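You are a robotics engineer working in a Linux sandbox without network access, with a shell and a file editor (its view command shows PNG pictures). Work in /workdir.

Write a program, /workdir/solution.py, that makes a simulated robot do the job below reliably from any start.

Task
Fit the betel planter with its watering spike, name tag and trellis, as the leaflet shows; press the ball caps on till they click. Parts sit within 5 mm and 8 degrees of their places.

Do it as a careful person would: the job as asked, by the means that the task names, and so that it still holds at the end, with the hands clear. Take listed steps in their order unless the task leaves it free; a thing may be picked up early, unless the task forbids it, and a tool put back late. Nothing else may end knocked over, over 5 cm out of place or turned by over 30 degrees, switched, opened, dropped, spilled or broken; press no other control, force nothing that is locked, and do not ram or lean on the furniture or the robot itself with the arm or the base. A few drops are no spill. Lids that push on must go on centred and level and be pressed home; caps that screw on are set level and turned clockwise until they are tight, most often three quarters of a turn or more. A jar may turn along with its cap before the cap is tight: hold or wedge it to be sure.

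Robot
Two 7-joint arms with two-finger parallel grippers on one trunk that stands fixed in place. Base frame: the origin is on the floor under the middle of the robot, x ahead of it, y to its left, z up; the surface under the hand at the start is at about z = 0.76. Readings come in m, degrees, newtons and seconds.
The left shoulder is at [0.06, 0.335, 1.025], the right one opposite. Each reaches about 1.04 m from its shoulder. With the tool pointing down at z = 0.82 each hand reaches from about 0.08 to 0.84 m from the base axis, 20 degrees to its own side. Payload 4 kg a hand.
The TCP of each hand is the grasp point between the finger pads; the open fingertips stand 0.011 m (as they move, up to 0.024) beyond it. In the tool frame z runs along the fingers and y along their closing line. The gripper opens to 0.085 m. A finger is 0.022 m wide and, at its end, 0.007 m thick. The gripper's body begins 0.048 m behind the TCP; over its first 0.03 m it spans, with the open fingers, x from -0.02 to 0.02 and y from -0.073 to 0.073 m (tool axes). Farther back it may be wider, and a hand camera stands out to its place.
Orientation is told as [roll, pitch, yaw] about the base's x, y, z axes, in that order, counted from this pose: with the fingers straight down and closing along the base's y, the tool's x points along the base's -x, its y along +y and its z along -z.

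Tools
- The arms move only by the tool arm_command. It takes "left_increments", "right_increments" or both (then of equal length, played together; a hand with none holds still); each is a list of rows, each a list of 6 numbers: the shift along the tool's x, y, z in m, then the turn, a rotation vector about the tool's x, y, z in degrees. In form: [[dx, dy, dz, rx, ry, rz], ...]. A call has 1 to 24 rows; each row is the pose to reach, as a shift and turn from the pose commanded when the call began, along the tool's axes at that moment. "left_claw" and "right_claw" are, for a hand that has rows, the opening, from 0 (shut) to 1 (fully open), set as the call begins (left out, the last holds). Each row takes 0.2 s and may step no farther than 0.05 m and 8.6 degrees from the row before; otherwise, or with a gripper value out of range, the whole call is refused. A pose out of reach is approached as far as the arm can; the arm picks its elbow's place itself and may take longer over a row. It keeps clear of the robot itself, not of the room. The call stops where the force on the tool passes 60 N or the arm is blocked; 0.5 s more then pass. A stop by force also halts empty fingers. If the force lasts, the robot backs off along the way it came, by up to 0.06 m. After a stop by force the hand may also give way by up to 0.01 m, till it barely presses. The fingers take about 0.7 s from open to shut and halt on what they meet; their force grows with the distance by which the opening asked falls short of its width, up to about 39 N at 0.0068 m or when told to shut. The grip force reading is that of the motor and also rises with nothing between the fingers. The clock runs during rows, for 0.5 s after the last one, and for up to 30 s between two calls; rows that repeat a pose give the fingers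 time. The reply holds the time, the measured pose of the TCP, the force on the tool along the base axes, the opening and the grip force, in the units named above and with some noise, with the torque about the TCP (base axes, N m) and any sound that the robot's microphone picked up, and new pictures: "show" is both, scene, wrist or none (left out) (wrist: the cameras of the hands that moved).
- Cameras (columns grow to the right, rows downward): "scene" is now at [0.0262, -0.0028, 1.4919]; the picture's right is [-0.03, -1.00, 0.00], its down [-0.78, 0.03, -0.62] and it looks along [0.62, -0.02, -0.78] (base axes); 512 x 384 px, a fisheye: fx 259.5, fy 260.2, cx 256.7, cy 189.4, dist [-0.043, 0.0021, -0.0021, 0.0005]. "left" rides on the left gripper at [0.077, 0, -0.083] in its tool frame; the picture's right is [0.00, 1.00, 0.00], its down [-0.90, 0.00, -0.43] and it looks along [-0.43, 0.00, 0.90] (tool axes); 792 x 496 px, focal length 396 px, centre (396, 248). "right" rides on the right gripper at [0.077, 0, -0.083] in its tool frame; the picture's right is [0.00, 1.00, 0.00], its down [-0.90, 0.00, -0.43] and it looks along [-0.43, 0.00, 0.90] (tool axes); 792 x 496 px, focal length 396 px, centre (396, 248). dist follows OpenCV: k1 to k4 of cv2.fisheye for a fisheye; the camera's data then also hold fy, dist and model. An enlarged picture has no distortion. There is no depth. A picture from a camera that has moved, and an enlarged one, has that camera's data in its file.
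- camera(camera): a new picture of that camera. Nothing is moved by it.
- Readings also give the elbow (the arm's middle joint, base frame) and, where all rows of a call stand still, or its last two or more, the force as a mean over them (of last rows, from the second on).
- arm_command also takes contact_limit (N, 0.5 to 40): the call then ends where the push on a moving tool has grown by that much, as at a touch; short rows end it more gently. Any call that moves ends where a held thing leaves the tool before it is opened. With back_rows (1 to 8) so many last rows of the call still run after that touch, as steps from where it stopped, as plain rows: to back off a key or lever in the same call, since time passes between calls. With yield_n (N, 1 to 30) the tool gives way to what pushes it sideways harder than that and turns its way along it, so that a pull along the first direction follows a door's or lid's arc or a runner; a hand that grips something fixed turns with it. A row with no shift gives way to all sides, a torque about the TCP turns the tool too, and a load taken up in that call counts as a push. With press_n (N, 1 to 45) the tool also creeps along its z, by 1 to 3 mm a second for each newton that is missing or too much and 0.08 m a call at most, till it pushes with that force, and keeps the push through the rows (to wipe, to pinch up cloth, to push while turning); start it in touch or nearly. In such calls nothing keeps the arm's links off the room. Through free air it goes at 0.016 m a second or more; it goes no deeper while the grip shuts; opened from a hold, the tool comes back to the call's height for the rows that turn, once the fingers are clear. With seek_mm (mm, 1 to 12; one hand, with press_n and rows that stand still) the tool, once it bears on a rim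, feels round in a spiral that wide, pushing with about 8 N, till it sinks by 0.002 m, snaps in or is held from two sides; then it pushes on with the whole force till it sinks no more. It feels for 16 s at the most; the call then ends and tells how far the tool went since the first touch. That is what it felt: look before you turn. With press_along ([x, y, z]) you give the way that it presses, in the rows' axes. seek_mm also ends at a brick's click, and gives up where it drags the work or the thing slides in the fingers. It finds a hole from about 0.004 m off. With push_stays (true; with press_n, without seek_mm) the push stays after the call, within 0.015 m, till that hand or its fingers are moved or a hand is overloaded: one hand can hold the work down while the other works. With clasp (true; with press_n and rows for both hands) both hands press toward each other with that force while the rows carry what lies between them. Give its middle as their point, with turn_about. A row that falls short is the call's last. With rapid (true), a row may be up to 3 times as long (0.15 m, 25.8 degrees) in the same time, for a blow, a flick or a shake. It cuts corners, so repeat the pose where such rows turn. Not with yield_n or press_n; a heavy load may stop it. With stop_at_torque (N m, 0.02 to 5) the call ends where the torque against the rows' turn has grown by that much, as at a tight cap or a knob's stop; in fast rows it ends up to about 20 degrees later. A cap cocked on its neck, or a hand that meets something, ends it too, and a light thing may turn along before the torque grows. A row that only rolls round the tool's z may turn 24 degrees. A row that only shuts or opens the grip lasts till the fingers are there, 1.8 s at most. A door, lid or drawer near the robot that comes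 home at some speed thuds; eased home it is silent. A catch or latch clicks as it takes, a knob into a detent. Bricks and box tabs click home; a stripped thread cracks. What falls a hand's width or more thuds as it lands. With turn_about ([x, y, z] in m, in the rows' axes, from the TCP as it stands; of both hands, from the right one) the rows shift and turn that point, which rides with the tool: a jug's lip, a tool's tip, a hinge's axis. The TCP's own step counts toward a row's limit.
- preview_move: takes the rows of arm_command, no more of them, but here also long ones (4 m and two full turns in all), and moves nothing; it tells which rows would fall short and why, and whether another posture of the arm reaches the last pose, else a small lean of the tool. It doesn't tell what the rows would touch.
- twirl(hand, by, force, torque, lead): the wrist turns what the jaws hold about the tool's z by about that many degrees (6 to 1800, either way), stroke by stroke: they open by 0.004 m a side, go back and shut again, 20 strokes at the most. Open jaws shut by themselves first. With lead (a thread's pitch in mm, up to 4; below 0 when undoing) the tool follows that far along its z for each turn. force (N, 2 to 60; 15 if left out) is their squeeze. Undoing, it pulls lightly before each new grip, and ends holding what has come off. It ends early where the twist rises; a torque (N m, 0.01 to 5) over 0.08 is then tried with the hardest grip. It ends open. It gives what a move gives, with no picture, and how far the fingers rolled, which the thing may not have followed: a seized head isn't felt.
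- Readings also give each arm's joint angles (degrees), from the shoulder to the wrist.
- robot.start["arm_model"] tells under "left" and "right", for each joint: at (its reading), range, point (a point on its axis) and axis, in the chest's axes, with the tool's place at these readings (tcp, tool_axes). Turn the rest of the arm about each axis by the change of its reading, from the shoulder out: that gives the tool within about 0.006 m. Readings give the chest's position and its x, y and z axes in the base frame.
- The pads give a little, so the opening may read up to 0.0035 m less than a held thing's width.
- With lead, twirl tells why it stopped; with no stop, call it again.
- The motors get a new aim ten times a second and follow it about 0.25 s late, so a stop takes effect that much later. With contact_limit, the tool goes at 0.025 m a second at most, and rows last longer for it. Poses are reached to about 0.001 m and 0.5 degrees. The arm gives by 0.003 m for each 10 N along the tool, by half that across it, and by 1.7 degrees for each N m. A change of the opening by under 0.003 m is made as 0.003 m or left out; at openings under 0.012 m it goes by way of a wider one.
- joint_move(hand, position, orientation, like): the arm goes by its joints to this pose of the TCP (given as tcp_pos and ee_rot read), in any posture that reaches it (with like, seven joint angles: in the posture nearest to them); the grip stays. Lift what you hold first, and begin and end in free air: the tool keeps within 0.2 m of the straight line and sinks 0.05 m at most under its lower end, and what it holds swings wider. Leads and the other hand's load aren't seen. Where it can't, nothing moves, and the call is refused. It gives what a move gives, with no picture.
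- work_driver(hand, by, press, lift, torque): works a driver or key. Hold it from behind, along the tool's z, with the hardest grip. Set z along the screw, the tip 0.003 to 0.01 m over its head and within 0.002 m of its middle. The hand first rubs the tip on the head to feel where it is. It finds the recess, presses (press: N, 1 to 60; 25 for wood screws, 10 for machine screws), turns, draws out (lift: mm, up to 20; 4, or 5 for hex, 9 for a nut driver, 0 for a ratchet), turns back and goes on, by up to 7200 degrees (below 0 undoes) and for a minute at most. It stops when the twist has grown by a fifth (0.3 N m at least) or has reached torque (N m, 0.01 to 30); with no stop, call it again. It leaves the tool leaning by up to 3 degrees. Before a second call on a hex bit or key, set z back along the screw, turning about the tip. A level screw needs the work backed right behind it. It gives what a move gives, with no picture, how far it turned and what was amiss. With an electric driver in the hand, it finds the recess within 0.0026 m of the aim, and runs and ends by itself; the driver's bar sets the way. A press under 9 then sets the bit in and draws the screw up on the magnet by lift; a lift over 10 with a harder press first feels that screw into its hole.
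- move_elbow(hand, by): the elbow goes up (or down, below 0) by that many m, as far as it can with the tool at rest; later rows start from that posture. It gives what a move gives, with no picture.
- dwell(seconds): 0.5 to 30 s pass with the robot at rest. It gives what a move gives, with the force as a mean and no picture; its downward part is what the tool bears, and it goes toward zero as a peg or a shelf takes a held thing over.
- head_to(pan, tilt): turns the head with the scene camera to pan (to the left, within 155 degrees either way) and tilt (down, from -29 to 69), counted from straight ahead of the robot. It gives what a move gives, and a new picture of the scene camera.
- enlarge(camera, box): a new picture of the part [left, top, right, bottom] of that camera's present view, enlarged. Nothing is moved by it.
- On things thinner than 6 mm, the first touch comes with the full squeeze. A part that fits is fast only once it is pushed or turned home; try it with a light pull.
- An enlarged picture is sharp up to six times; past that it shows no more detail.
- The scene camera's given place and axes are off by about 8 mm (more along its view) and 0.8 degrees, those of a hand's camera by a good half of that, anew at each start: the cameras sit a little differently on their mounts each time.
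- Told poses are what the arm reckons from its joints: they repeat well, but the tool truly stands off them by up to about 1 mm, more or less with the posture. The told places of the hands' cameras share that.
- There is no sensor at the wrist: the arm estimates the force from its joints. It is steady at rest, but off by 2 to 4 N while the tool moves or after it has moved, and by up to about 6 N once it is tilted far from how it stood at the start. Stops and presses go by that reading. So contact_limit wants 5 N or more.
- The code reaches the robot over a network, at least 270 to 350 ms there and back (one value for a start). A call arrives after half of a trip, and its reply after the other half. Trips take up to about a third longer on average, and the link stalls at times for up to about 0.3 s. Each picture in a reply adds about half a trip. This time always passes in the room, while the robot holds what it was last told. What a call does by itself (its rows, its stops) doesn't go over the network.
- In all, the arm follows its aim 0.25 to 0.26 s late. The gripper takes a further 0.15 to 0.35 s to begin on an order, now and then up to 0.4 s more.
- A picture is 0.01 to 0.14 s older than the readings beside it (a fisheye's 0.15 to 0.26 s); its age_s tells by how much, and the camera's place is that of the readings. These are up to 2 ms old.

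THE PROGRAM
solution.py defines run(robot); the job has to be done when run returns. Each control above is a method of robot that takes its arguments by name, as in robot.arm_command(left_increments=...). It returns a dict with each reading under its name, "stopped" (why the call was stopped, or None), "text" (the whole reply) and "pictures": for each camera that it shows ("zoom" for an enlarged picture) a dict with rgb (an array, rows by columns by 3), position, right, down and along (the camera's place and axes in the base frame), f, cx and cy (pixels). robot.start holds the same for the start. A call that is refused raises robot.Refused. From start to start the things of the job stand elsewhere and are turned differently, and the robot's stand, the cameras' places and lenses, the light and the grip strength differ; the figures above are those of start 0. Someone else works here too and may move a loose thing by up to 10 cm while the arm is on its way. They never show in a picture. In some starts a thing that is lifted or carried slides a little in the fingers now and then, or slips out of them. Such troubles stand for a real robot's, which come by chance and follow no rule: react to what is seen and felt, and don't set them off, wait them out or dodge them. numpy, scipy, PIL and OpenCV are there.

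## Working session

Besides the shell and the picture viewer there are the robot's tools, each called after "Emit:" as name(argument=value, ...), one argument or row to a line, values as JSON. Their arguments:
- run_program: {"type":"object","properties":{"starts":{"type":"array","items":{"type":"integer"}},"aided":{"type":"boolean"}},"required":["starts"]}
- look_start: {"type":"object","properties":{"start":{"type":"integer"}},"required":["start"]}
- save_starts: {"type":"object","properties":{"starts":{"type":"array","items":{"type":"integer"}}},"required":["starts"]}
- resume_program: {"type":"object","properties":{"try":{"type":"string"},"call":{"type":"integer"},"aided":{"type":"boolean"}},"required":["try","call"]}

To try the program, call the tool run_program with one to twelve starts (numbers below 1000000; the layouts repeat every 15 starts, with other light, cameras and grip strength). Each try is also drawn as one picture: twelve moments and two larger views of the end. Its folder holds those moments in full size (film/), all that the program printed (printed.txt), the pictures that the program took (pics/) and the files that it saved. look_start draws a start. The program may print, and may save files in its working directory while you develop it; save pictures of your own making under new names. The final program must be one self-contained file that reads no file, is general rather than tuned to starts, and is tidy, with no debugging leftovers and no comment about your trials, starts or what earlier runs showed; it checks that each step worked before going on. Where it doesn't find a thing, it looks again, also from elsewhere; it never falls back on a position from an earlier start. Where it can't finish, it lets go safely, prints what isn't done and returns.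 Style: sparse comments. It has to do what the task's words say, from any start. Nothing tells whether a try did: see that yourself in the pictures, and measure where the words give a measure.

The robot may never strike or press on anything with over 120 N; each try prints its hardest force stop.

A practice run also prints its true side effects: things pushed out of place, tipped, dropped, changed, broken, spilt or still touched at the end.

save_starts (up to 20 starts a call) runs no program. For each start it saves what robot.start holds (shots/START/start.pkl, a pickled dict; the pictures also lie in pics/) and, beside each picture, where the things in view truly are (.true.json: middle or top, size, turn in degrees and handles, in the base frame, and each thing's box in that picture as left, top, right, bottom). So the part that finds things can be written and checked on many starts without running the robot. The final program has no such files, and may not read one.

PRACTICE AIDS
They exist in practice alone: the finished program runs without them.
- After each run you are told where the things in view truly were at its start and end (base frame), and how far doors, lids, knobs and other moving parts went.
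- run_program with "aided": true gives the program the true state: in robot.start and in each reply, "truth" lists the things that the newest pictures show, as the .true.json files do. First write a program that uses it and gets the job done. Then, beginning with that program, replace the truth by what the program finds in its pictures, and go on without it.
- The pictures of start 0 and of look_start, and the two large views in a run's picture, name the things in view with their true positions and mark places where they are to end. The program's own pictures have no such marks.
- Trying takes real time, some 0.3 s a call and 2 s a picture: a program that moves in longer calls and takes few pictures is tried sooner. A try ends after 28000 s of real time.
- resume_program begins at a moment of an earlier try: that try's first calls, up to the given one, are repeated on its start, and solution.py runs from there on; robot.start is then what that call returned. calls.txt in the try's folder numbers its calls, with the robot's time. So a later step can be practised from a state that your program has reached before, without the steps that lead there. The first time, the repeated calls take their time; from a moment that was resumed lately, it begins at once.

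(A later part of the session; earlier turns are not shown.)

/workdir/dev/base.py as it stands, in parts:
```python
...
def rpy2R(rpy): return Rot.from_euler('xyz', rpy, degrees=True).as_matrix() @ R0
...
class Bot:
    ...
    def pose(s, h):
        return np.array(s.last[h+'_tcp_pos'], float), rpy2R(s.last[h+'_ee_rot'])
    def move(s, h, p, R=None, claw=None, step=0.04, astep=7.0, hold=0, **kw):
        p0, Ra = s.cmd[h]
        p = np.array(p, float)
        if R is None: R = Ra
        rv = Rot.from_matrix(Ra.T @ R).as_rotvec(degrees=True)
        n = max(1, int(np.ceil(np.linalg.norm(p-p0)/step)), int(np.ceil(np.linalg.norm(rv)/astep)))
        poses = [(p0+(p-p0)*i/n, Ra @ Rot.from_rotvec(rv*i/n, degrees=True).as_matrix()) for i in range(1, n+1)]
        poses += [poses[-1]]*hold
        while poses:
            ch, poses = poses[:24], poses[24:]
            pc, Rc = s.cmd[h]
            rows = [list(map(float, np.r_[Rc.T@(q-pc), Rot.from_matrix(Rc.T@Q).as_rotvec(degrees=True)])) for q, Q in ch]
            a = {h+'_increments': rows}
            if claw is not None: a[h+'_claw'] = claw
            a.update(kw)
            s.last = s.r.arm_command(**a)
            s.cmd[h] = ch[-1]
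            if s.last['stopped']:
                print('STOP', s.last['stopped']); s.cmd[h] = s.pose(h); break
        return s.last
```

View /workdir/pics/a.png

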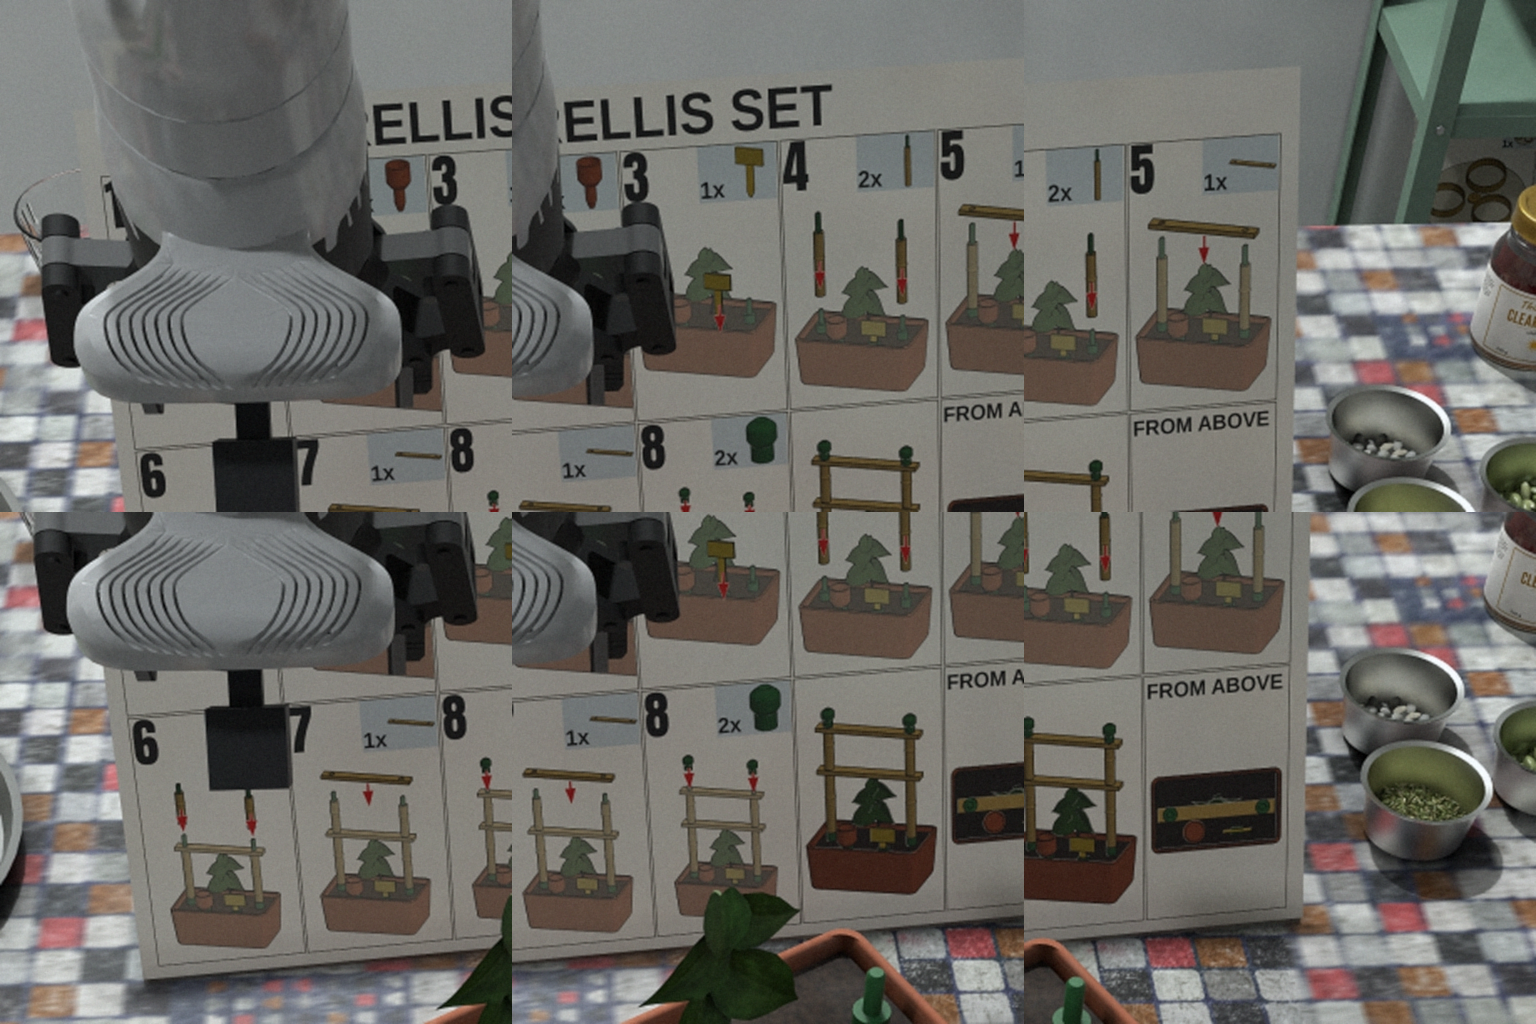

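```bash
cd /workdir; cat >> dev/base.py <<'EOF'
def project(pic, P):
    P = np.atleast_2d(P) - pic['position']
    z = P @ pic['along']
    return np.stack([pic['cx']+pic['f']*(P@pic['right'])/z, pic['cy']+pic['f']*(P@pic['down'])/z], -1)
def zoomat(robot, h, pic, P, w):
    u, v = project(pic, P)[0]
    hh = w*496/792
    u = np.clip(u, w/2, 792-w/2); v = np.clip(v, hh/2, 496-hh/2)
    return robot.enlarge(camera=h, box=[int(u-w/2), int(v-hh/2), int(u+w/2), int(v+hh/2)])
CAM = np.array([0.077,0,-0.083])
ALONG = np.array([-0.43,0,0.90]); ALONG/=np.linalg.norm(ALONG)
def lookpose(P, rpy, d):
    R = rpy2R(rpy)
    return np.array(P) - R@(CAM + ALONG*d), R
EOF
cat > dev/t1.py <<'EOF'
def run(robot):
    b = Bot(robot)
    r = b.move('right', [0.45,-0.33,1.05])
    r = b.move('left', [0.66,-0.02,1.05], rpy2R([0,-30,0]), show='wrist')
    pic = r['pictures']['left']
    for P in ([0.87,0.07,0.95],[0.87,-0.05,0.95],[0.87,-0.17,0.95],[0.86,0.07,0.83],[0.86,-0.05,0.83],[0.86,-0.17,0.83]):
        zoomat(robot,'left',pic,P,250)
    # planter
    p,R = lookpose([0.612,-0.053,0.83],[0,25,0],0.30)
    r = b.move('left', p, R, show='wrist'); pic = r['pictures']['left']
    zoomat(robot,'left',pic,[0.612,-0.053,0.83],330)
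    p,R = lookpose([0.612,-0.053,0.83],[0,-30,29],0.30)
    r = b.move('left', p, R, show='wrist'); pic = r['pictures']['left']
    zoomat(robot,'left',pic,[0.612,-0.053,0.85],330)
    p,R = lookpose([0.57,0.30,0.83],[0,-30,0],0.30)
    r = b.move('left', p, R, show='wrist'); pic = r['pictures']['left']
    zoomat(robot,'left',pic,[0.57,0.30,0.83],330)
    zoomat(robot,'left',pic,[0.567,0.162,0.78],132)
    p,R = lookpose([0.567,0.162,0.78],[0,0,0],0.20)
    r = b.move('left', p, R, show='wrist'); pic = r['pictures']['left']
    zoomat(robot,'left',pic,[0.567,0.162,0.78],132)
    p,R = lookpose([0.479, 0.41, 0.78],[0,0,0],0.20)
    b.move('left', [p[0],p[1],1.0], R)
    r = b.move('left', p, R, show='wrist'); pic = r['pictures']['left']
    zoomat(robot,'left',pic,[0.479, 0.41, 0.78],132)
    p,R = lookpose([0.6,-0.37,0.79],[0,-30,0],0.30)
    r = b.move('right', p, R, show='wrist'); pic = r['pictures']['right']
    zoomat(robot,'right',pic,[0.6,-0.37,0.79],330)
    zoomat(robot,'right',pic,[0.664,-0.423,0.807],200)
    p,R = lookpose([0.45,-0.431,0.794],[0,-40,0],0.22)
    r = b.move('right', p, R, show='wrist'); pic = r['pictures']['right']
    zoomat(robot,'right',pic,[0.45,-0.431,0.794],250)
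    p,R = lookpose([0.6,-0.39,0.79],[0,45,0],0.30)
    r = b.move('right', p, R, show='wrist'); pic = r['pictures']['right']
    print(r['text'])
    zoomat(robot,'right',pic,[0.664,-0.423,0.807],200)
EOF
cat dev/base.py dev/t1.py > solution.py
```

```text
(no output)
```

Emit:
run_program(
  starts=[0],
  aided=true,
)

```text
start 0: the program ran to its end; ended at 42 s after 27 calls; force stops 0; side effects: none; picture: runs/004_start0/film.png
truly, at the start (base frame, m): betel planter middle [0.612, -0.053, 0.854], turned -61.0 degrees; long cane middle [0.615, 0.346, 0.839], turned -91.0 degrees; rung middle [0.525, -0.373, 0.782], turned -86.0 degrees; short cane middle [0.525, 0.348, 0.812], turned -91.0 degrees; long cane middle [0.613, 0.261, 0.839], turned -91.0 degrees; rung middle [0.585, -0.369, 0.782], turned -86.0 degrees; short cane middle [0.523, 0.263, 0.812], turned -91.0 degrees; watering spike middle [0.45, -0.431, 0.794], turned 64.0 degrees; name tag middle [0.664, -0.423, 0.807], turned -86.0 degrees; ball cap middle [0.567, 0.162, 0.78], turned 145.0 degrees; ball cap middle [0.479, 0.41, 0.78], turned -30.0 degrees; cane board middle [0.553, 0.263, 0.775], turned -91.0 degrees; rung board middle [0.595, -0.368, 0.782], turned -86.0 degrees
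truly, at the end (base frame, m): betel planter middle [0.612, -0.053, 0.854], turned -61.0 degrees; long cane middle [0.615, 0.346, 0.839], turned -91.0 degrees; rung middle [0.525, -0.373, 0.782], turned -86.0 degrees; short cane middle [0.525, 0.348, 0.812], turned -91.0 degrees; long cane middle [0.613, 0.261, 0.839], turned -91.0 degrees; rung middle [0.585, -0.369, 0.782], turned -86.0 degrees; short cane middle [0.523, 0.263, 0.812], turned -91.0 degrees; watering spike middle [0.45, -0.431, 0.794], turned 64.0 degrees; name tag middle [0.664, -0.423, 0.807], turned -86.0 degrees; ball cap middle [0.567, 0.162, 0.78], turned 145.0 degrees; ball cap middle [0.479, 0.41, 0.78], turned -30.0 degrees; cane board middle [0.553, 0.263, 0.775], turned -91.0 degrees; rung board middle [0.595, -0.368, 0.782], turned -86.0 degrees; fresh betel leaf middle [0.821, 0.354, 0.765], its own corners [[0.797, 0.298, 0.764], [0.855, 0.304, 0.765], [0.825, 0.42, 0.764], [0.821, 0.419, 0.764]], 100% lying open; steel cup of fennel seeds middle [0.88, -0.35, 0.78], turned -90.0 degrees; steel thali middle [0.87, 0.36, 0.771], turned -90.0 degrees
time: 41.6
left_tcp_pos: [0.5849, 0.3207, 0.8227]
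left_ee_rot: [-4.9, -32.0, 9.4]
left_force: [-0.2, 0.1, 0.2]
left_moment: [-0.32, -0.1, 0.11]
left_finger_gap: 0.0853
left_gripper_force: 0.0
left_joint angles: [-44.1, 79.7, -90.2, 121.1, 113.1, 78.6, 90.7]
left_elbow: [0.3479, 0.626, 1.106]
right_tcp_pos: [0.6402, -0.3697, 0.9385]
right_ee_rot: [-0.2, 21.2, 0.2]
right_force: [0.4, -0.4, 0.8]
right_moment: [0.05, 0.19, 0.05]
right_finger_gap: 0.0853
right_gripper_force: 0.0
right_joint angles: [-9.0, 67.4, -40.3, 21.0, 35.4, 117.2, 175.4]
right_elbow: [0.4409, -0.3979, 1.1901]
right hand out of reach, approached as far as the arm can: row 9 (row 9: joint 6, 7 at its end (1 is at the shoulder); short by 0.014 m and 3.0 degrees)
right joints allow a turn about the tool's z of: [360.0, 0.0]
chest position: [-0.0001, 0.0002, 1.0247]
chest axes: [[1.0, 0.0, 0.0], [0.0, 1.0, 0.0], [0.0, 0.0, 1.0]]
head pan, tilt: [-2.0, 51.4]
```

```bash
cd /workdir; cat runs/004_start0/calls.txt | cut -c1-200; head -20 runs/004_start0/printed.txt; ls runs/004_start0/pics/*.png; for f in runs/004_start0/pics/*left.json; do echo $f; cat $f; echo; done
cat > dev/mont.py <<'EOF'
import sys
from PIL import Image, ImageDraw
import numpy as np
def mont(files, out, cols=2, scale=1.0, rot=False):
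    ims=[Image.open(f).convert('RGB') for f in files]
    if rot: ims=[i.rotate(180) for i in ims]
    ims=[i.resize((int(i.width*scale),int(i.height*scale)),Image.LANCZOS) for i in ims]
    w=max(i.width for i in ims); h=max(i.height for i in ims)
    rows=(len(ims)+cols-1)//cols
    M=Image.new('RGB',(w*cols,h*rows))
    for k,(i,f) in enumerate(zip(ims,files)):
        ImageDraw.Draw(i).text((3,3),'/'.join(f.split('/')[-3:]),fill=(255,255,0))
        M.paste(i,((k%cols)*w,(k//cols)*h))
    M.save(out)
if __name__=='__main__':
    out,cols,scale,rot=sys.argv[1],int(sys.argv[2]),float(sys.argv[3]),int(sys.argv[4])
    mont(sys.argv[5:],out,cols,scale,rot)
EOF
python3 dev/mont.py pics/a.png 2 1 1 $(ls runs/004_start0/pics/*zoom.png | head -6)
```

```text
1 1.9 s arm_command
2 5.3 s arm_command
3 5.8 s enlarge
4 6.3 s enlarge
5 6.8 s enlarge
6 7.3 s enlarge
7 7.8 s enlarge
8 8.2 s enlarge
9 11.3 s arm_command
10 11.9 s enlarge
11 15.5 s arm_command
12 16.0 s enlarge
13 23.6 s arm_command
14 24.1 s enlarge
15 24.6 s enlarge
16 26.8 s arm_command
17 27.3 s enlarge
18 30.1 s arm_command
19 31.7 s arm_command
20 32.2 s enlarge
21 34.5 s arm_command
22 35.0 s enlarge
23 35.5 s enlarge
24 37.5 s arm_command
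25 38.0 s enlarge
26 41.6 s arm_command
27 42.1 s enlarge
time: 41.6
left_tcp_pos: [0.5849, 0.3207, 0.8227]
left_ee_rot: [-4.9, -32.0, 9.4]
left_force: [-0.2, 0.1, 0.2]
left_moment: [-0.32, -0.1, 0.11]
left_finger_gap: 0.0853
left_gripper_force: 0.0
left_joint angles: [-44.1, 79.7, -90.2, 121.1, 113.1, 78.6, 90.7]
left_elbow: [0.3479, 0.626, 1.106]
right_tcp_pos: [0.6402, -0.3697, 0.9385]
right_ee_rot: [-0.2, 21.2, 0.2]
right_force: [0.4, -0.4, 0.8]
right_moment: [0.05, 0.19, 0.05]
right_finger_gap: 0.0853
right_gripper_force: 0.0
right_joint angles: [-9.0, 67.4, -40.3, 21.0, 35.4, 117.2, 175.4]
right_elbow: [0.4409, -0.3979, 1.1901]
right hand out of reach, approached as far as the arm can: row 9 (row 9: joint 6, 7 at its end (1 is at the shoulder); short by 0.014 m and 3.0 degrees)
right joints allow a turn about the tool's z of: [360.0, 0.0]
chest position: [-0.0001, 0.0002, 1.0247]
runs/004_start0/pics/000_left.png
runs/004_start0/pics/000_right.png
runs/004_start0/pics/000_scene.png
runs/004_start0/pics/002_left.png
runs/004_start0/pics/004_zoom.png
runs/004_start0/pics/005_zoom.png
runs/004_start0/pics/006_zoom.png
runs/004_start0/pics/007_zoom.png
runs/004_start0/pics/008_zoom.png
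runs/004_start0/pics/009_zoom.png
runs/004_start0/pics/010_left.png
runs/004_start0/pics/012_zoom.png
runs/004_start0/pics/013_left.png
runs/004_start0/pics/014_zoom.png
runs/004_start0/pics/015_left.png
runs/004_start0/pics/017_zoom.png
runs/004_start0/pics/018_zoom.png
runs/004_start0/pics/019_left.png
runs/004_start0/pics/020_zoom.png
runs/004_start0/pics/023_left.png
runs/004_start0/pics/024_zoom.png
runs/004_start0/pics/025_right.png
runs/004_start0/pics/026_zoom.png
runs/004_start0/pics/027_zoom.png
runs/004_start0/pics/029_right.png
runs/004_start0/pics/030_zoom.png
runs/004_start0/pics/031_right.png
runs/004_start0/pics/033_zoom.png
runs/004_start0/pics/000_left.json
{"position": [0.3402, 0.1924, 1.1898], "right": [0.0016, 1.0, -0.0017], "down": [0.9025, -0.0007, 0.4306], "along": [0.4306, -0.0022, -0.9025], "f": 395.9, "cx": 396.0, "cy": 248.0, "age_s": 0.021}
runs/004_start0/pics/002_left.json
{"position": [0.5518, -0.0196, 1.0837], "right": [-0.0011, 1.0, -0.0003], "down": [0.5654, 0.0009, 0.8249], "along": [0.8249, 0.0007, -0.5654], "f": 395.9, "cx": 396.0, "cy": 248.0, "age_s": 0.032}
runs/004_start0/pics/010_left.json
{"position": [0.5657, -0.0325, 1.1114], "right": [-0.0004, 1.0, -0.0048], "down": [0.8401, 0.0029, 0.5424], "along": [0.5424, -0.0038, -0.8401], "f": 395.9, "cx": 396.0, "cy": 248.0, "age_s": 0.044}
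runs/004_start0/pics/013_left.json
{"position": [0.4553, -0.1536, 0.8865], "right": [-0.4083, 0.8739, -0.2638], "down": [-0.0271, 0.2772, 0.9604], "along": [0.9124, 0.3993, -0.0895], "f": 395.9, "cx": 396.0, "cy": 248.0, "age_s": 0.05}
runs/004_start0/pics/015_left.json
{"position": [0.4083, 0.1913, 0.8567], "right": [-0.1149, 0.9907, -0.073], "down": [0.036, 0.0776, 0.9963], "along": [0.9927, 0.1117, -0.0446], "f": 395.9, "cx": 396.0, "cy": 248.0, "age_s": 0.044}
runs/004_start0/pics/019_left.json
{"position": [0.5788, 0.0755, 0.9175], "right": [-0.1194, 0.9902, -0.0717], "down": [0.5318, 0.1248, 0.8377], "along": [0.8384, 0.0618, -0.5415], "f": 395.9, "cx": 396.0, "cy": 248.0, "age_s": 0.043}
runs/004_start0/pics/023_left.json
{"position": [0.4757, 0.3098, 0.8524], "right": [-0.1168, 0.9905, -0.0727], "down": [0.5279, 0.124, 0.8402], "along": [0.8413, 0.0597, -0.5373], "f": 395.9, "cx": 396.0, "cy": 248.0, "age_s": 0.021}
```

View /workdir/pics/a.png

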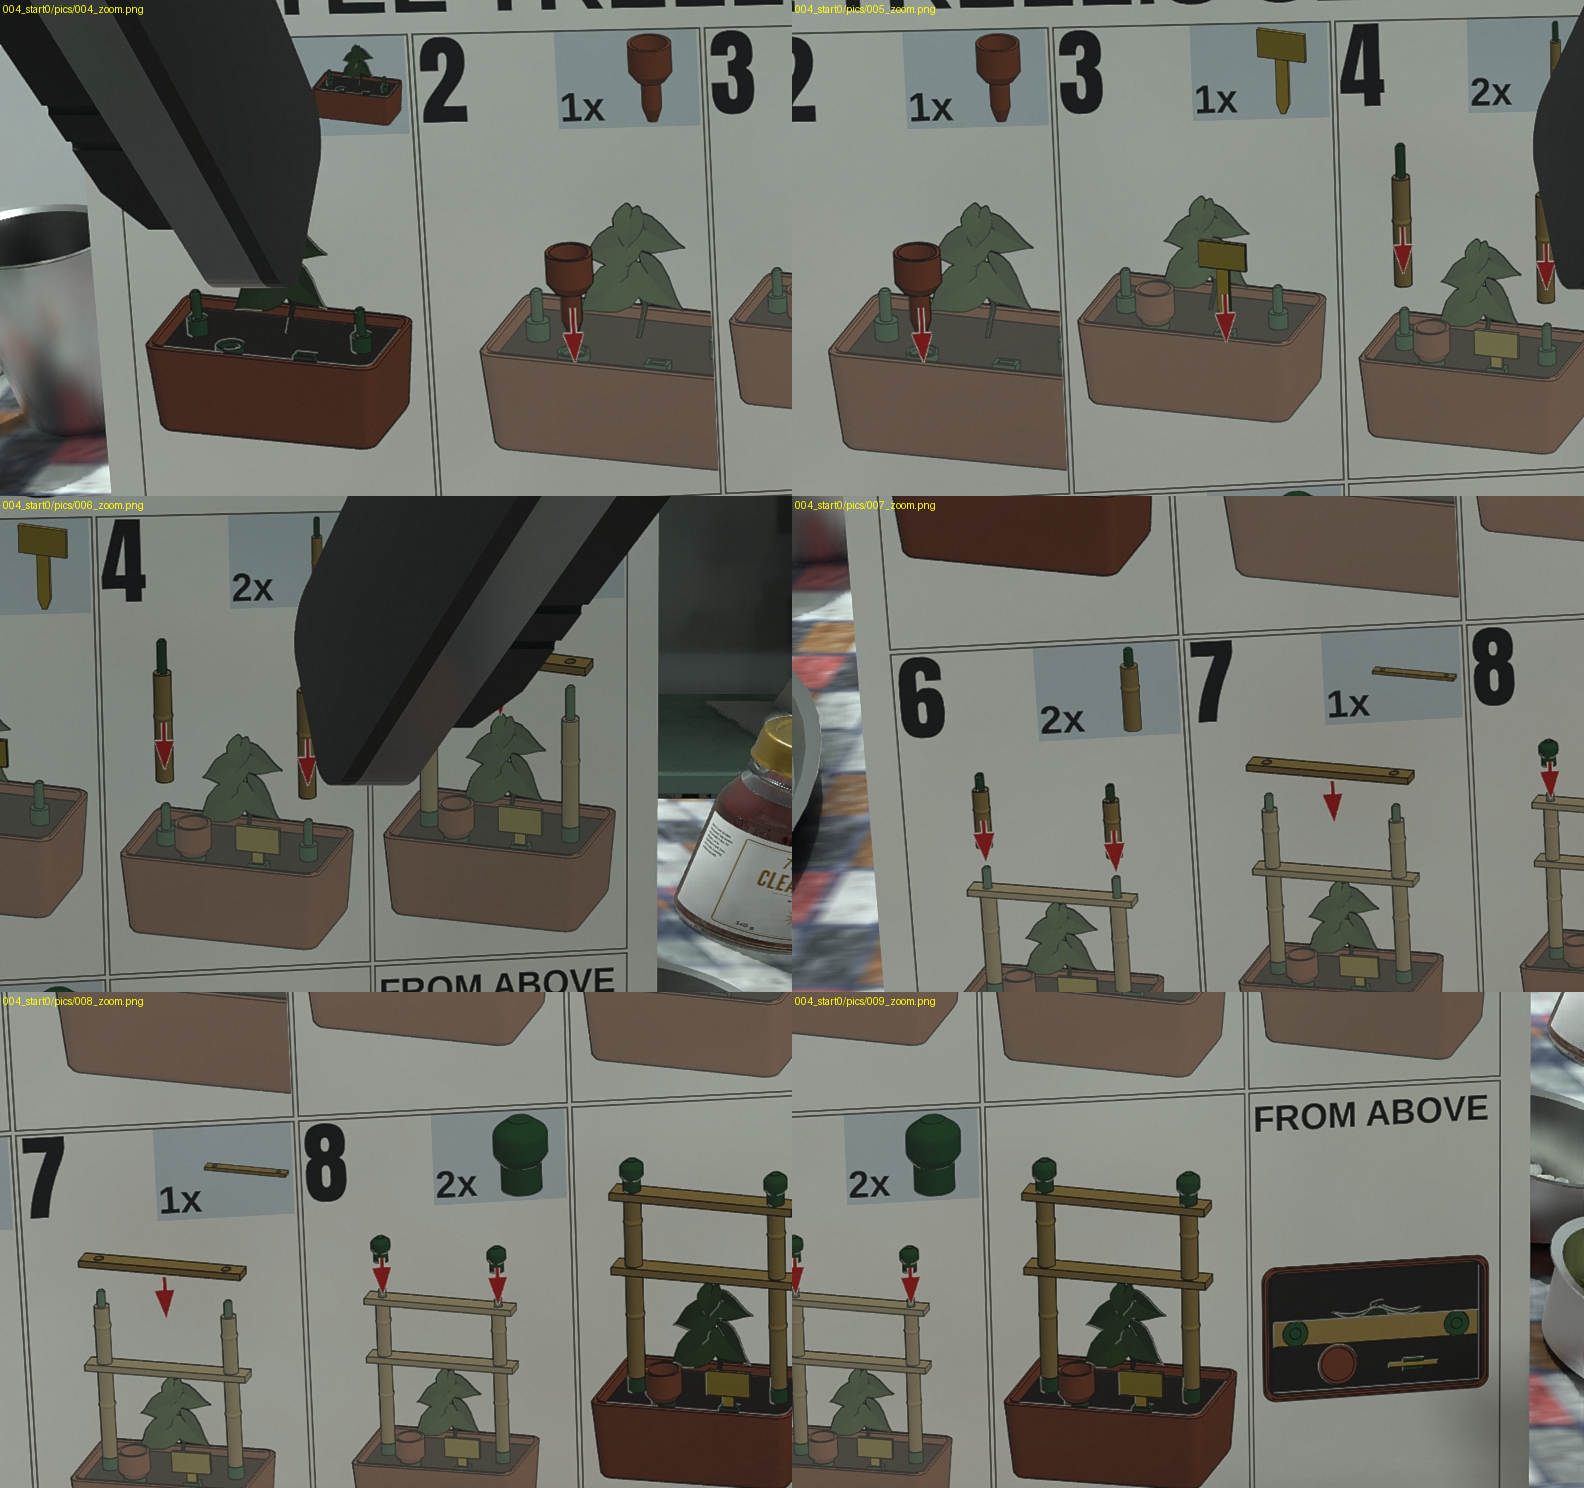

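```bash
cd /workdir; P=runs/004_start0/pics; python3 dev/mont.py pics/a.png 2 1 1 $P/012_zoom.png $P/014_zoom.png $P/017_zoom.png $P/018_zoom.png $P/026_zoom.png $P/027_zoom.png $P/030_zoom.png $P/033_zoom.png
```

```text
(no output)
```

View /workdir/pics/a.png

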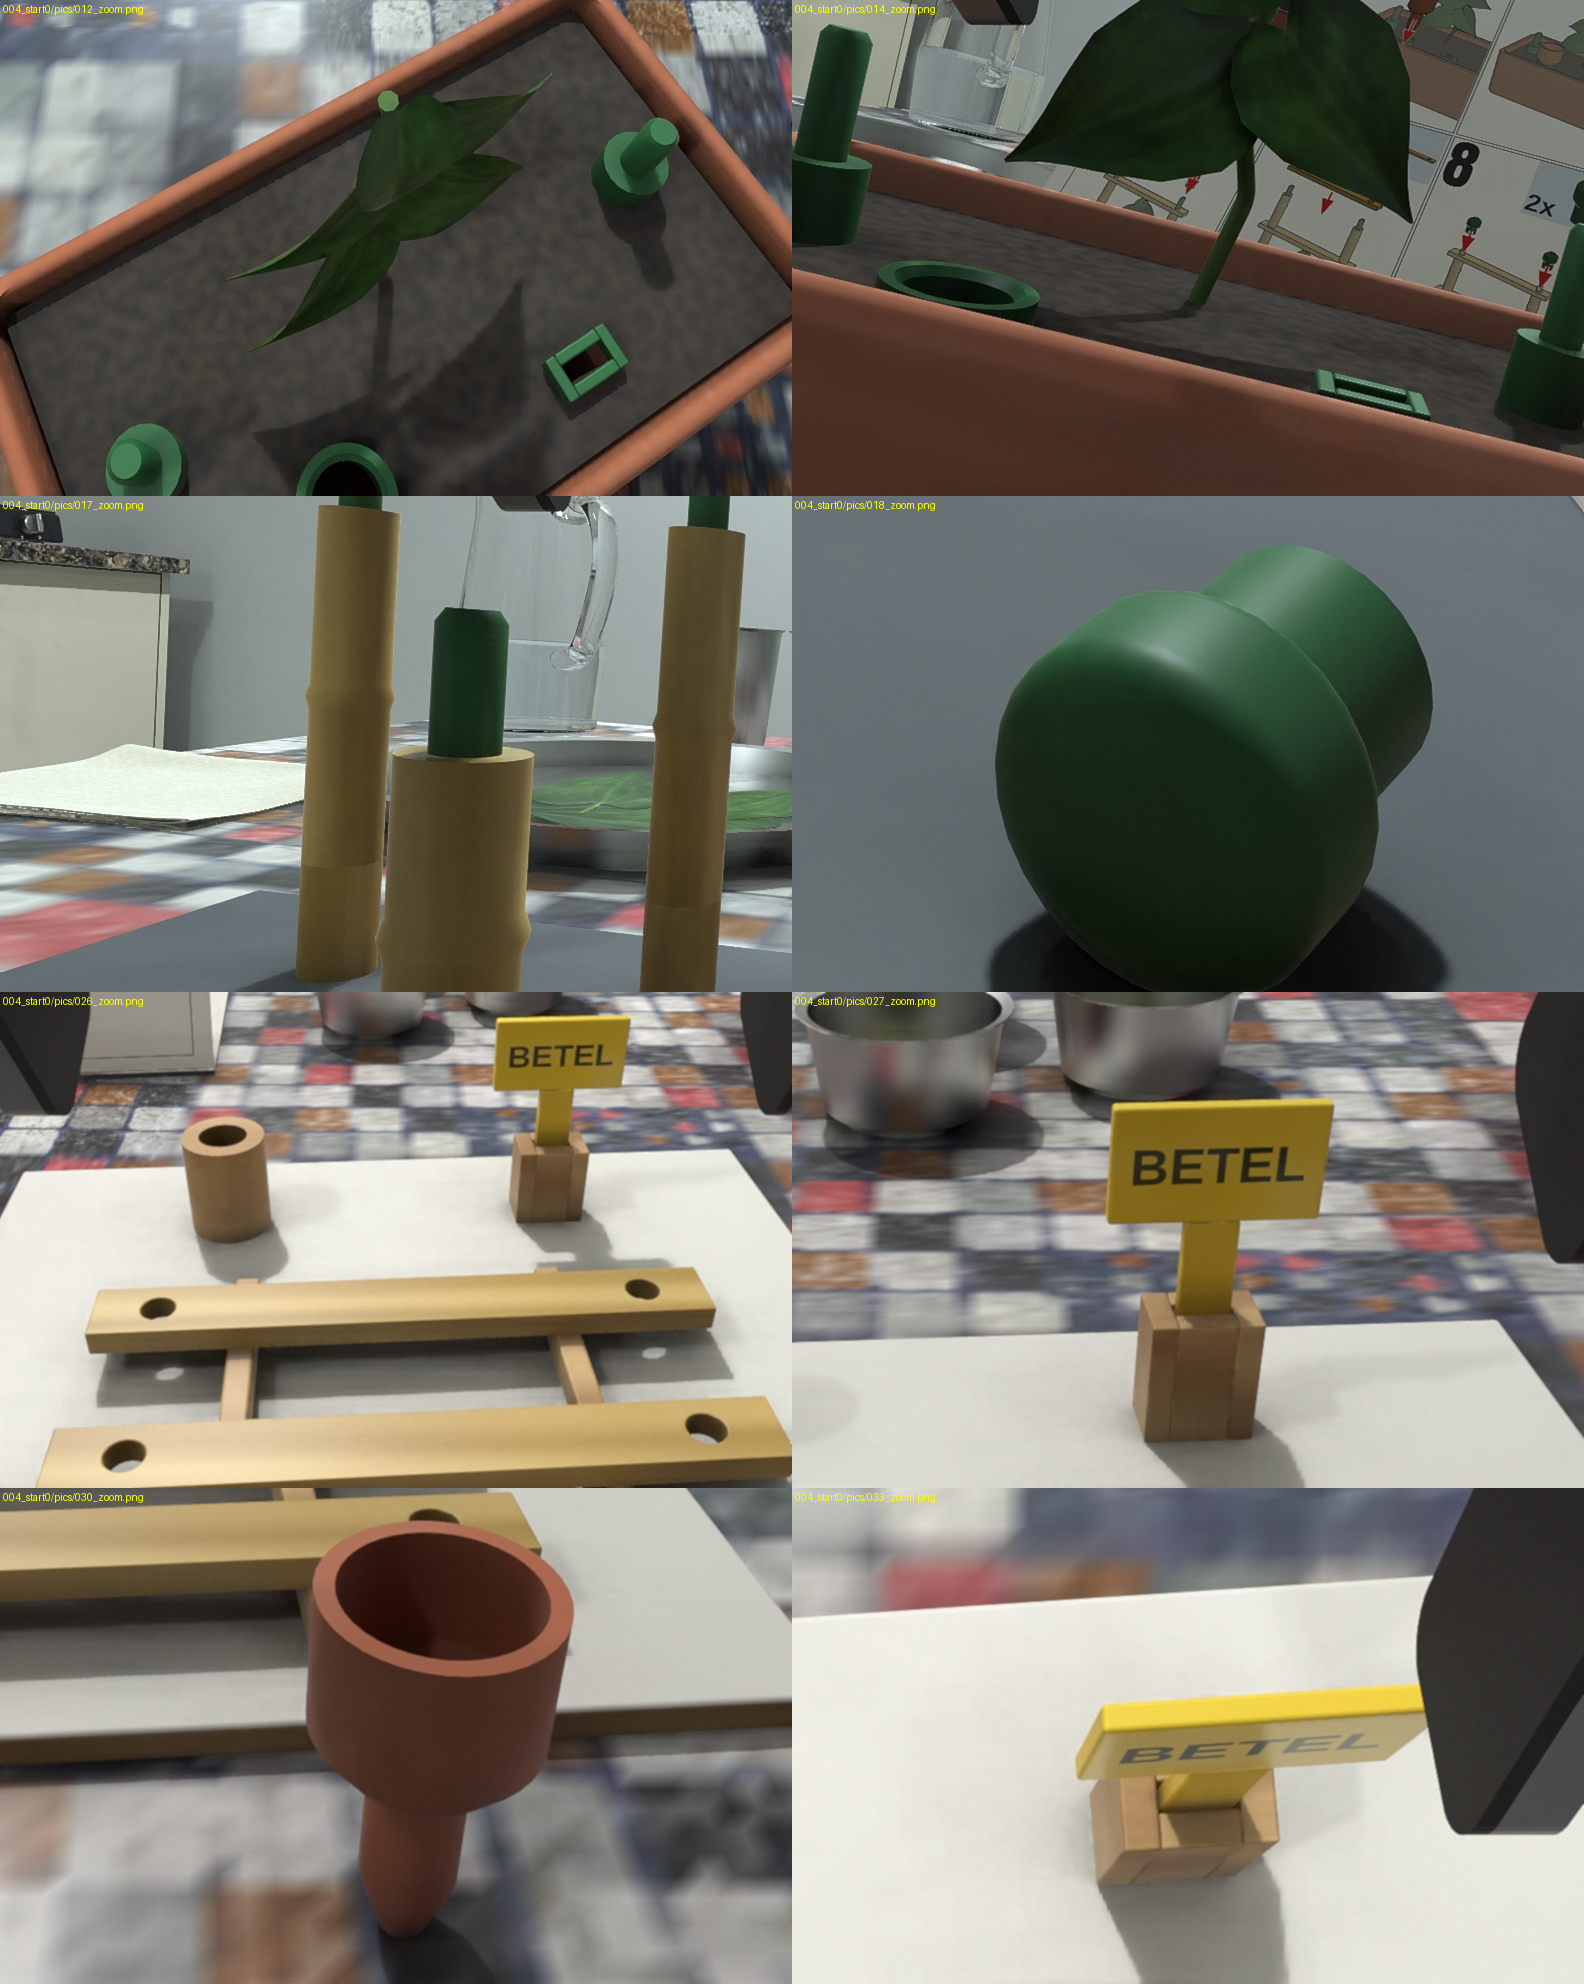

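```bash
cd /workdir
python3 - <<'EOF'
import re
s=open('dev/base.py').read()
s=s.replace("""            if s.last['stopped']:
                print('STOP', s.last['stopped']); s.cmd[h] = s.pose(h); break""","""            if s.last['stopped'] or 'out of reach' in s.last['text']:
                print('STOP', s.last['stopped'], [l for l in s.last['text'].split('\\n') if 'reach' in l]); s.cmd[h] = s.pose(h); break""")
open('dev/base.py','w').write(s)
EOF
cat > dev/t1.py <<'EOF'
import pickle
def run(robot):
    b = Bot(robot)
    log=[]
    def shot(h):
        r = robot.camera(camera=h)
        z = robot.dwell(seconds=0.5)
        log.append((h, r['pictures'][h], {k:v for k,v in z.items() if k not in('pictures',)}))
        print(r.keys())
    b.move('right', [0.40,-0.40,1.10])
    for h,sg in (('left',1),('right',-1)):
        P=np.array([0.55,0.05*sg,0.76])
        for yaw,pitch,roll,d in ((0,0,0,.45),(0,-25,0,.42),(45,0,0,.42),(90,10,0,.42),(90,-20,0,.42),(135,10,0,.42),(180,25,0,.42),(180,45,0,.42),(90,0,0,.36),(20,-10,0,.36)):
            yaw=-yaw*sg if False else yaw
            p,R = lookpose(P,[roll,pitch,-yaw if h=='left' else yaw],d)
            r=b.move(h,p,R,hold=1)
            print(h,yaw,pitch,np.round(p,3),r[h+'_tcp_pos'],r[h+'_ee_rot'],r[h+'_joint angles'])
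            shot(h)
        b.move(h,[0.4,0.4*sg,1.1],rpy2R([0,0,0]))
    r=robot.preview_move(left_increments=[[0,0,0.1,0,0,0],[-0.5,0,0.1,0,0,0],[0,0,0,0,0,170]])
    print(r)
    r=robot.preview_move(left_increments=[[0,0,0.1,0,0,0]])
    print(r)
    pickle.dump(log,open('log.pkl','wb'))
EOF
cat dev/base.py dev/t1.py > solution.py
```

```text
(no output)
```

Emit:
run_program(
  starts=[0],
)

```text
start 0: the program ran to its end; ended at 80 s after 65 calls; force stops 0; side effects: none; picture: runs/005_start0/film.png
truly, at the start (base frame, m): betel planter middle [0.612, -0.053, 0.854], turned -61.0 degrees; long cane middle [0.615, 0.346, 0.839], turned -91.0 degrees; rung middle [0.525, -0.373, 0.782], turned -86.0 degrees; short cane middle [0.525, 0.348, 0.812], turned -91.0 degrees; long cane middle [0.613, 0.261, 0.839], turned -91.0 degrees; rung middle [0.585, -0.369, 0.782], turned -86.0 degrees; short cane middle [0.523, 0.263, 0.812], turned -91.0 degrees; watering spike middle [0.45, -0.431, 0.794], turned 64.0 degrees; name tag middle [0.664, -0.423, 0.807], turned -86.0 degrees; ball cap middle [0.567, 0.162, 0.78], turned 145.0 degrees; ball cap middle [0.479, 0.41, 0.78], turned -30.0 degrees; cane board middle [0.553, 0.263, 0.775], turned -91.0 degrees; rung board middle [0.595, -0.368, 0.782], turned -86.0 degrees
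truly, at the end (base frame, m): betel planter middle [0.612, -0.053, 0.854], turned -61.0 degrees; long cane middle [0.615, 0.346, 0.839], turned -91.0 degrees; rung middle [0.525, -0.373, 0.782], turned -86.0 degrees; short cane middle [0.525, 0.348, 0.812], turned -91.0 degrees; long cane middle [0.613, 0.261, 0.839], turned -91.0 degrees; rung middle [0.585, -0.369, 0.782], turned -86.0 degrees; short cane middle [0.523, 0.263, 0.812], turned -91.0 degrees; watering spike middle [0.45, -0.431, 0.794], turned 64.0 degrees; name tag middle [0.664, -0.423, 0.807], turned -86.0 degrees; ball cap middle [0.567, 0.162, 0.78], turned 145.0 degrees; ball cap middle [0.479, 0.41, 0.78], turned -30.0 degrees; rung board middle [0.595, -0.368, 0.782], turned -86.0 degrees; cane board middle [0.553, 0.263, 0.775], turned -91.0 degrees
 65.2] [-2.7, 59.8, -102.9, 64.6, 66.9, 117.5, 175.3]
dict_keys(['stopped', 'text', 'taken', 'pictures'])
STOP None ['right hand out of reach, approached as far as the arm can: row 1 (row 1: joint 6, 7 at its end (1 is at the shoulder); short by 0.021 m and 5.0 degrees)']
right 90 -20 [ 0.55  -0.249  1.003] [0.5102, -0.1225, 1.057] [-1.0, 2.8, 66.7] [-5.1, 61.7, -106.9, 67.7, 68.8, 117.5, 175.4]
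dict_keys(['stopped', 'text', 'taken', 'pictures'])
STOP None ['right hand out of reach, approached as far as the arm can: row 1 (row 1: joint 6, 7 at its end (1 is at the shoulder); short by 0.009 m and 7.0 degrees)']
right 135 10 [ 0.586 -0.086  1.07 ] [0.5102, -0.1223, 1.057] [-0.9, 2.8, 66.7] [-5.1, 61.7, -106.9, 67.6, 68.8, 117.5, 175.4]
dict_keys(['stopped', 'text', 'taken', 'pictures'])
STOP None ['right hand out of reach, approached as far as the arm can: row 1 (row 1: joint 6, 7 at its end (1 is at the shoulder); short by 0.004 m and 6.0 degrees)']
right 180 25 [ 0.519 -0.05   1.072] [0.5092, -0.1211, 1.056] [-1.4, 2.6, 67.2] [-5.2, 61.7, -107.0, 68.4, 68.9, 117.1, 175.3]
dict_keys(['stopped', 'text', 'taken', 'pictures'])
STOP None ['right hand out of reach, approached as far as the arm can: row 1 (row 1: joint 6, 7 at its end (1 is at the shoulder); short by 0.005 m and 6.0 degrees)']
right 180 45 [ 0.414 -0.05   1.043] [0.5076, -0.1211, 1.0558] [-1.4, 2.6, 67.7] [-5.2, 61.7, -107.1, 68.8, 68.8, 117.1, 175.5]
dict_keys(['stopped', 'text', 'taken', 'pictures'])
STOP None ['right hand out of reach, approached as far as the arm can: row 1 (row 1: joint 6, 7 at its end (1 is at the shoulder); short by 0.015 m and 5.0 degrees)']
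right 90 0 [ 0.55  -0.128  1.002] [0.5078, -0.1207, 1.0533] [-1.4, 2.6, 68.2] [-5.0, 62.5, -108.0, 69.1, 69.7, 117.7, 175.4]
dict_keys(['stopped', 'text', 'taken', 'pictures'])
right 20 -10 [ 0.438 -0.091  0.985] [0.4387, -0.0911, 0.9842] [0.0, -10.3, 19.9] [-14.3, 53.0, -97.4, 99.6, 61.9, 86.2, 111.8]
dict_keys(['stopped', 'text', 'taken', 'pictures'])
{'stopped': None, 'text': 'left hand would fall short: row 2, 3 (row 2: joint 7 at its end (1 is at the shoulder); short by 0.172 m and 0.0 degrees; another posture of the arm reaches the last pose)', 'left hand would fall short': 'row 2, 3 (row 2: joint 7 at its end (1 is at the shoulder); short by 0.172 m and 0.0 degrees; another posture of the arm reaches the last pose)', 'pictures': {}}
{'stopped': None, 'text': 'every row is in reach', 'every row is in reach': '', 'pictures': {}}
```

```bash
cd /workdir; grep -v dict_keys runs/005_start0/printed.txt | cut -c1-220 | head -24; ls runs/005_start0; python3 - <<'EOF'
import pickle
d=pickle.load(open('shots/0/start.pkl','rb'))
import numpy as np
for h in('left','right'):
    m=d['arm_model'][h]
    P=np.array(m['point']);A=np.array(m['axis'])
    print(h,[round(np.linalg.norm(P[i+1]-P[i]),4) for i in range(6)], np.linalg.norm(P[5]-m['tcp']), np.linalg.norm(P[1]-P[3]), np.linalg.norm(P[5]-P[3]))
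EOF
```

```text
left 0 0 [0.433 0.05  1.083] [0.4334, 0.0496, 1.0833] [0.0, 0.0, -0.1] [20.3, 23.6, -26.5, 72.3, 10.3, 86.4, 134.6]
left 0 -25 [0.331 0.05  0.984] [0.3306, 0.0498, 0.9845] [-0.1, -25.2, 0.2] [47.4, 8.2, -18.0, 116.6, 34.1, 49.6, 93.7]
left 45 0 [0.476 0.124 1.056] [0.4767, 0.1243, 1.056] [-0.1, -0.1, -44.8] [-7.6, 32.4, -59.6, 76.4, 27.6, 86.2, 175.2]
STOP None ['left hand out of reach, approached as far as the arm can: row 4 (row 4: joint 6, 7 at its end (1 is at the shoulder); short by 0.01 m and 6.0 degrees)']
left 90 10 [0.55  0.101 1.07 ] [0.5092, 0.1128, 1.0612] [1.0, 4.3, -65.1] [-2.7, 59.9, -103.0, 64.6, 67.0, 117.5, 175.2]
STOP None ['left hand out of reach, approached as far as the arm can: row 1 (row 1: joint 6, 7 at its end (1 is at the shoulder); short by 0.021 m and 5.0 degrees)']
left 90 -20 [0.55  0.249 1.003] [0.5105, 0.1223, 1.0572] [0.9, 2.7, -66.6] [-5.1, 61.8, -107.1, 67.6, 68.8, 117.6, 175.3]
STOP None ['left hand out of reach, approached as far as the arm can: row 1 (row 1: joint 6, 7 at its end (1 is at the shoulder); short by 0.009 m and 7.0 degrees)']
left 135 10 [0.586 0.086 1.07 ] [0.5104, 0.1219, 1.0562] [0.8, 2.6, -66.7] [-5.2, 61.9, -107.1, 67.7, 68.8, 117.4, 175.3]
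STOP None ['left hand out of reach, approached as far as the arm can: row 1 (row 1: joint 6, 7 at its end (1 is at the shoulder); short by 0.004 m and 6.0 degrees)']
left 180 25 [0.519 0.05  1.072] [0.5093, 0.1221, 1.0563] [1.3, 2.4, -67.1] [-5.4, 61.8, -107.3, 68.6, 68.9, 117.1, 175.3]
STOP None ['left hand out of reach, approached as far as the arm can: row 1 (row 1: joint 6, 7 at its end (1 is at the shoulder); short by 0.005 m and 6.0 degrees)']
left 180 45 [0.414 0.05  1.043] [0.508, 0.121, 1.0553] [1.3, 2.4, -67.6] [-5.4, 61.8, -107.3, 68.9, 68.9, 117.0, 175.4]
STOP None ['left hand out of reach, approached as far as the arm can: row 1 (row 1: joint 6, 7 at its end (1 is at the shoulder); short by 0.015 m and 5.0 degrees)']
left 90 0 [0.55  0.128 1.002] [0.508, 0.1208, 1.0532] [1.7, 2.3, -68.2] [-5.4, 62.5, -108.3, 69.8, 69.9, 117.3, 175.1]
left 20 -10 [0.438 0.091 0.985] [0.4378, 0.0913, 0.9848] [-0.1, -9.9, -20.0] [-14.3, 52.7, -97.1, 99.2, 61.2, 86.2, 112.4]
right 0 0 [ 0.433 -0.05   1.083] [0.4327, -0.0494, 1.0825] [-0.1, 0.0, 0.0] [4.1, 32.1, -60.2, 71.7, 27.5, 91.0, 120.4]
right 0 -25 [ 0.331 -0.05   0.984] [0.3309, -0.05, 0.9843] [0.1, -25.1, -0.1] [18.5, 13.1, -52.6, 115.8, 42.8, 55.0, 85.3]
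right 45 0 [ 0.476 -0.124  1.056] [0.4767, -0.1239, 1.0559] [0.1, 0.1, 44.7] [-11.9, 39.9, -75.8, 76.1, 38.4, 91.8, 166.2]
STOP None ['right hand out of reach, approached as far as the arm can: row 4 (row 4: joint 6, 7 at its end (1 is at the shoulder); short by 0.01 m and 6.0 degrees)']
right 90 10 [ 0.55  -0.101  1.07 ] [0.5085, -0.1127, 1.0615] [-1.0, 4.4, 65.2] [-2.7, 59.8, -102.9, 64.6, 66.9, 117.5, 175.3]
STOP None ['right hand out of reach, approached as far as the arm can: row 1 (row 1: joint 6, 7 at its end (1 is at the shoulder); short by 0.021 m and 5.0 degrees)']
right 90 -20 [ 0.55  -0.249  1.003] [0.5102, -0.1225, 1.057] [-1.0, 2.8, 66.7] [-5.1, 61.7, -106.9, 67.7, 68.8, 117.5, 175.4]
STOP None ['right hand out of reach, approached as far as the arm can: row 1 (row 1: joint 6, 7 at its end (1 is at the shoulder); short by 0.009 m and 7.0 degrees)']
calls.txt
film
film.png
log.pkl
pics
printed.txt
solution.py
left [np.float64(0.1285), np.float64(0.2105), np.float64(0.2105), np.float64(0.2085), np.float64(0.106), np.float64(0.1674)] 0.3095002100160838 0.4207856223779515 0.31446068116697834
right [np.float64(0.1285), np.float64(0.2105), np.float64(0.2105), np.float64(0.2086), np.float64(0.106), np.float64(0.1675)] 0.3095 0.4207910407791497 0.3145044037847483
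```

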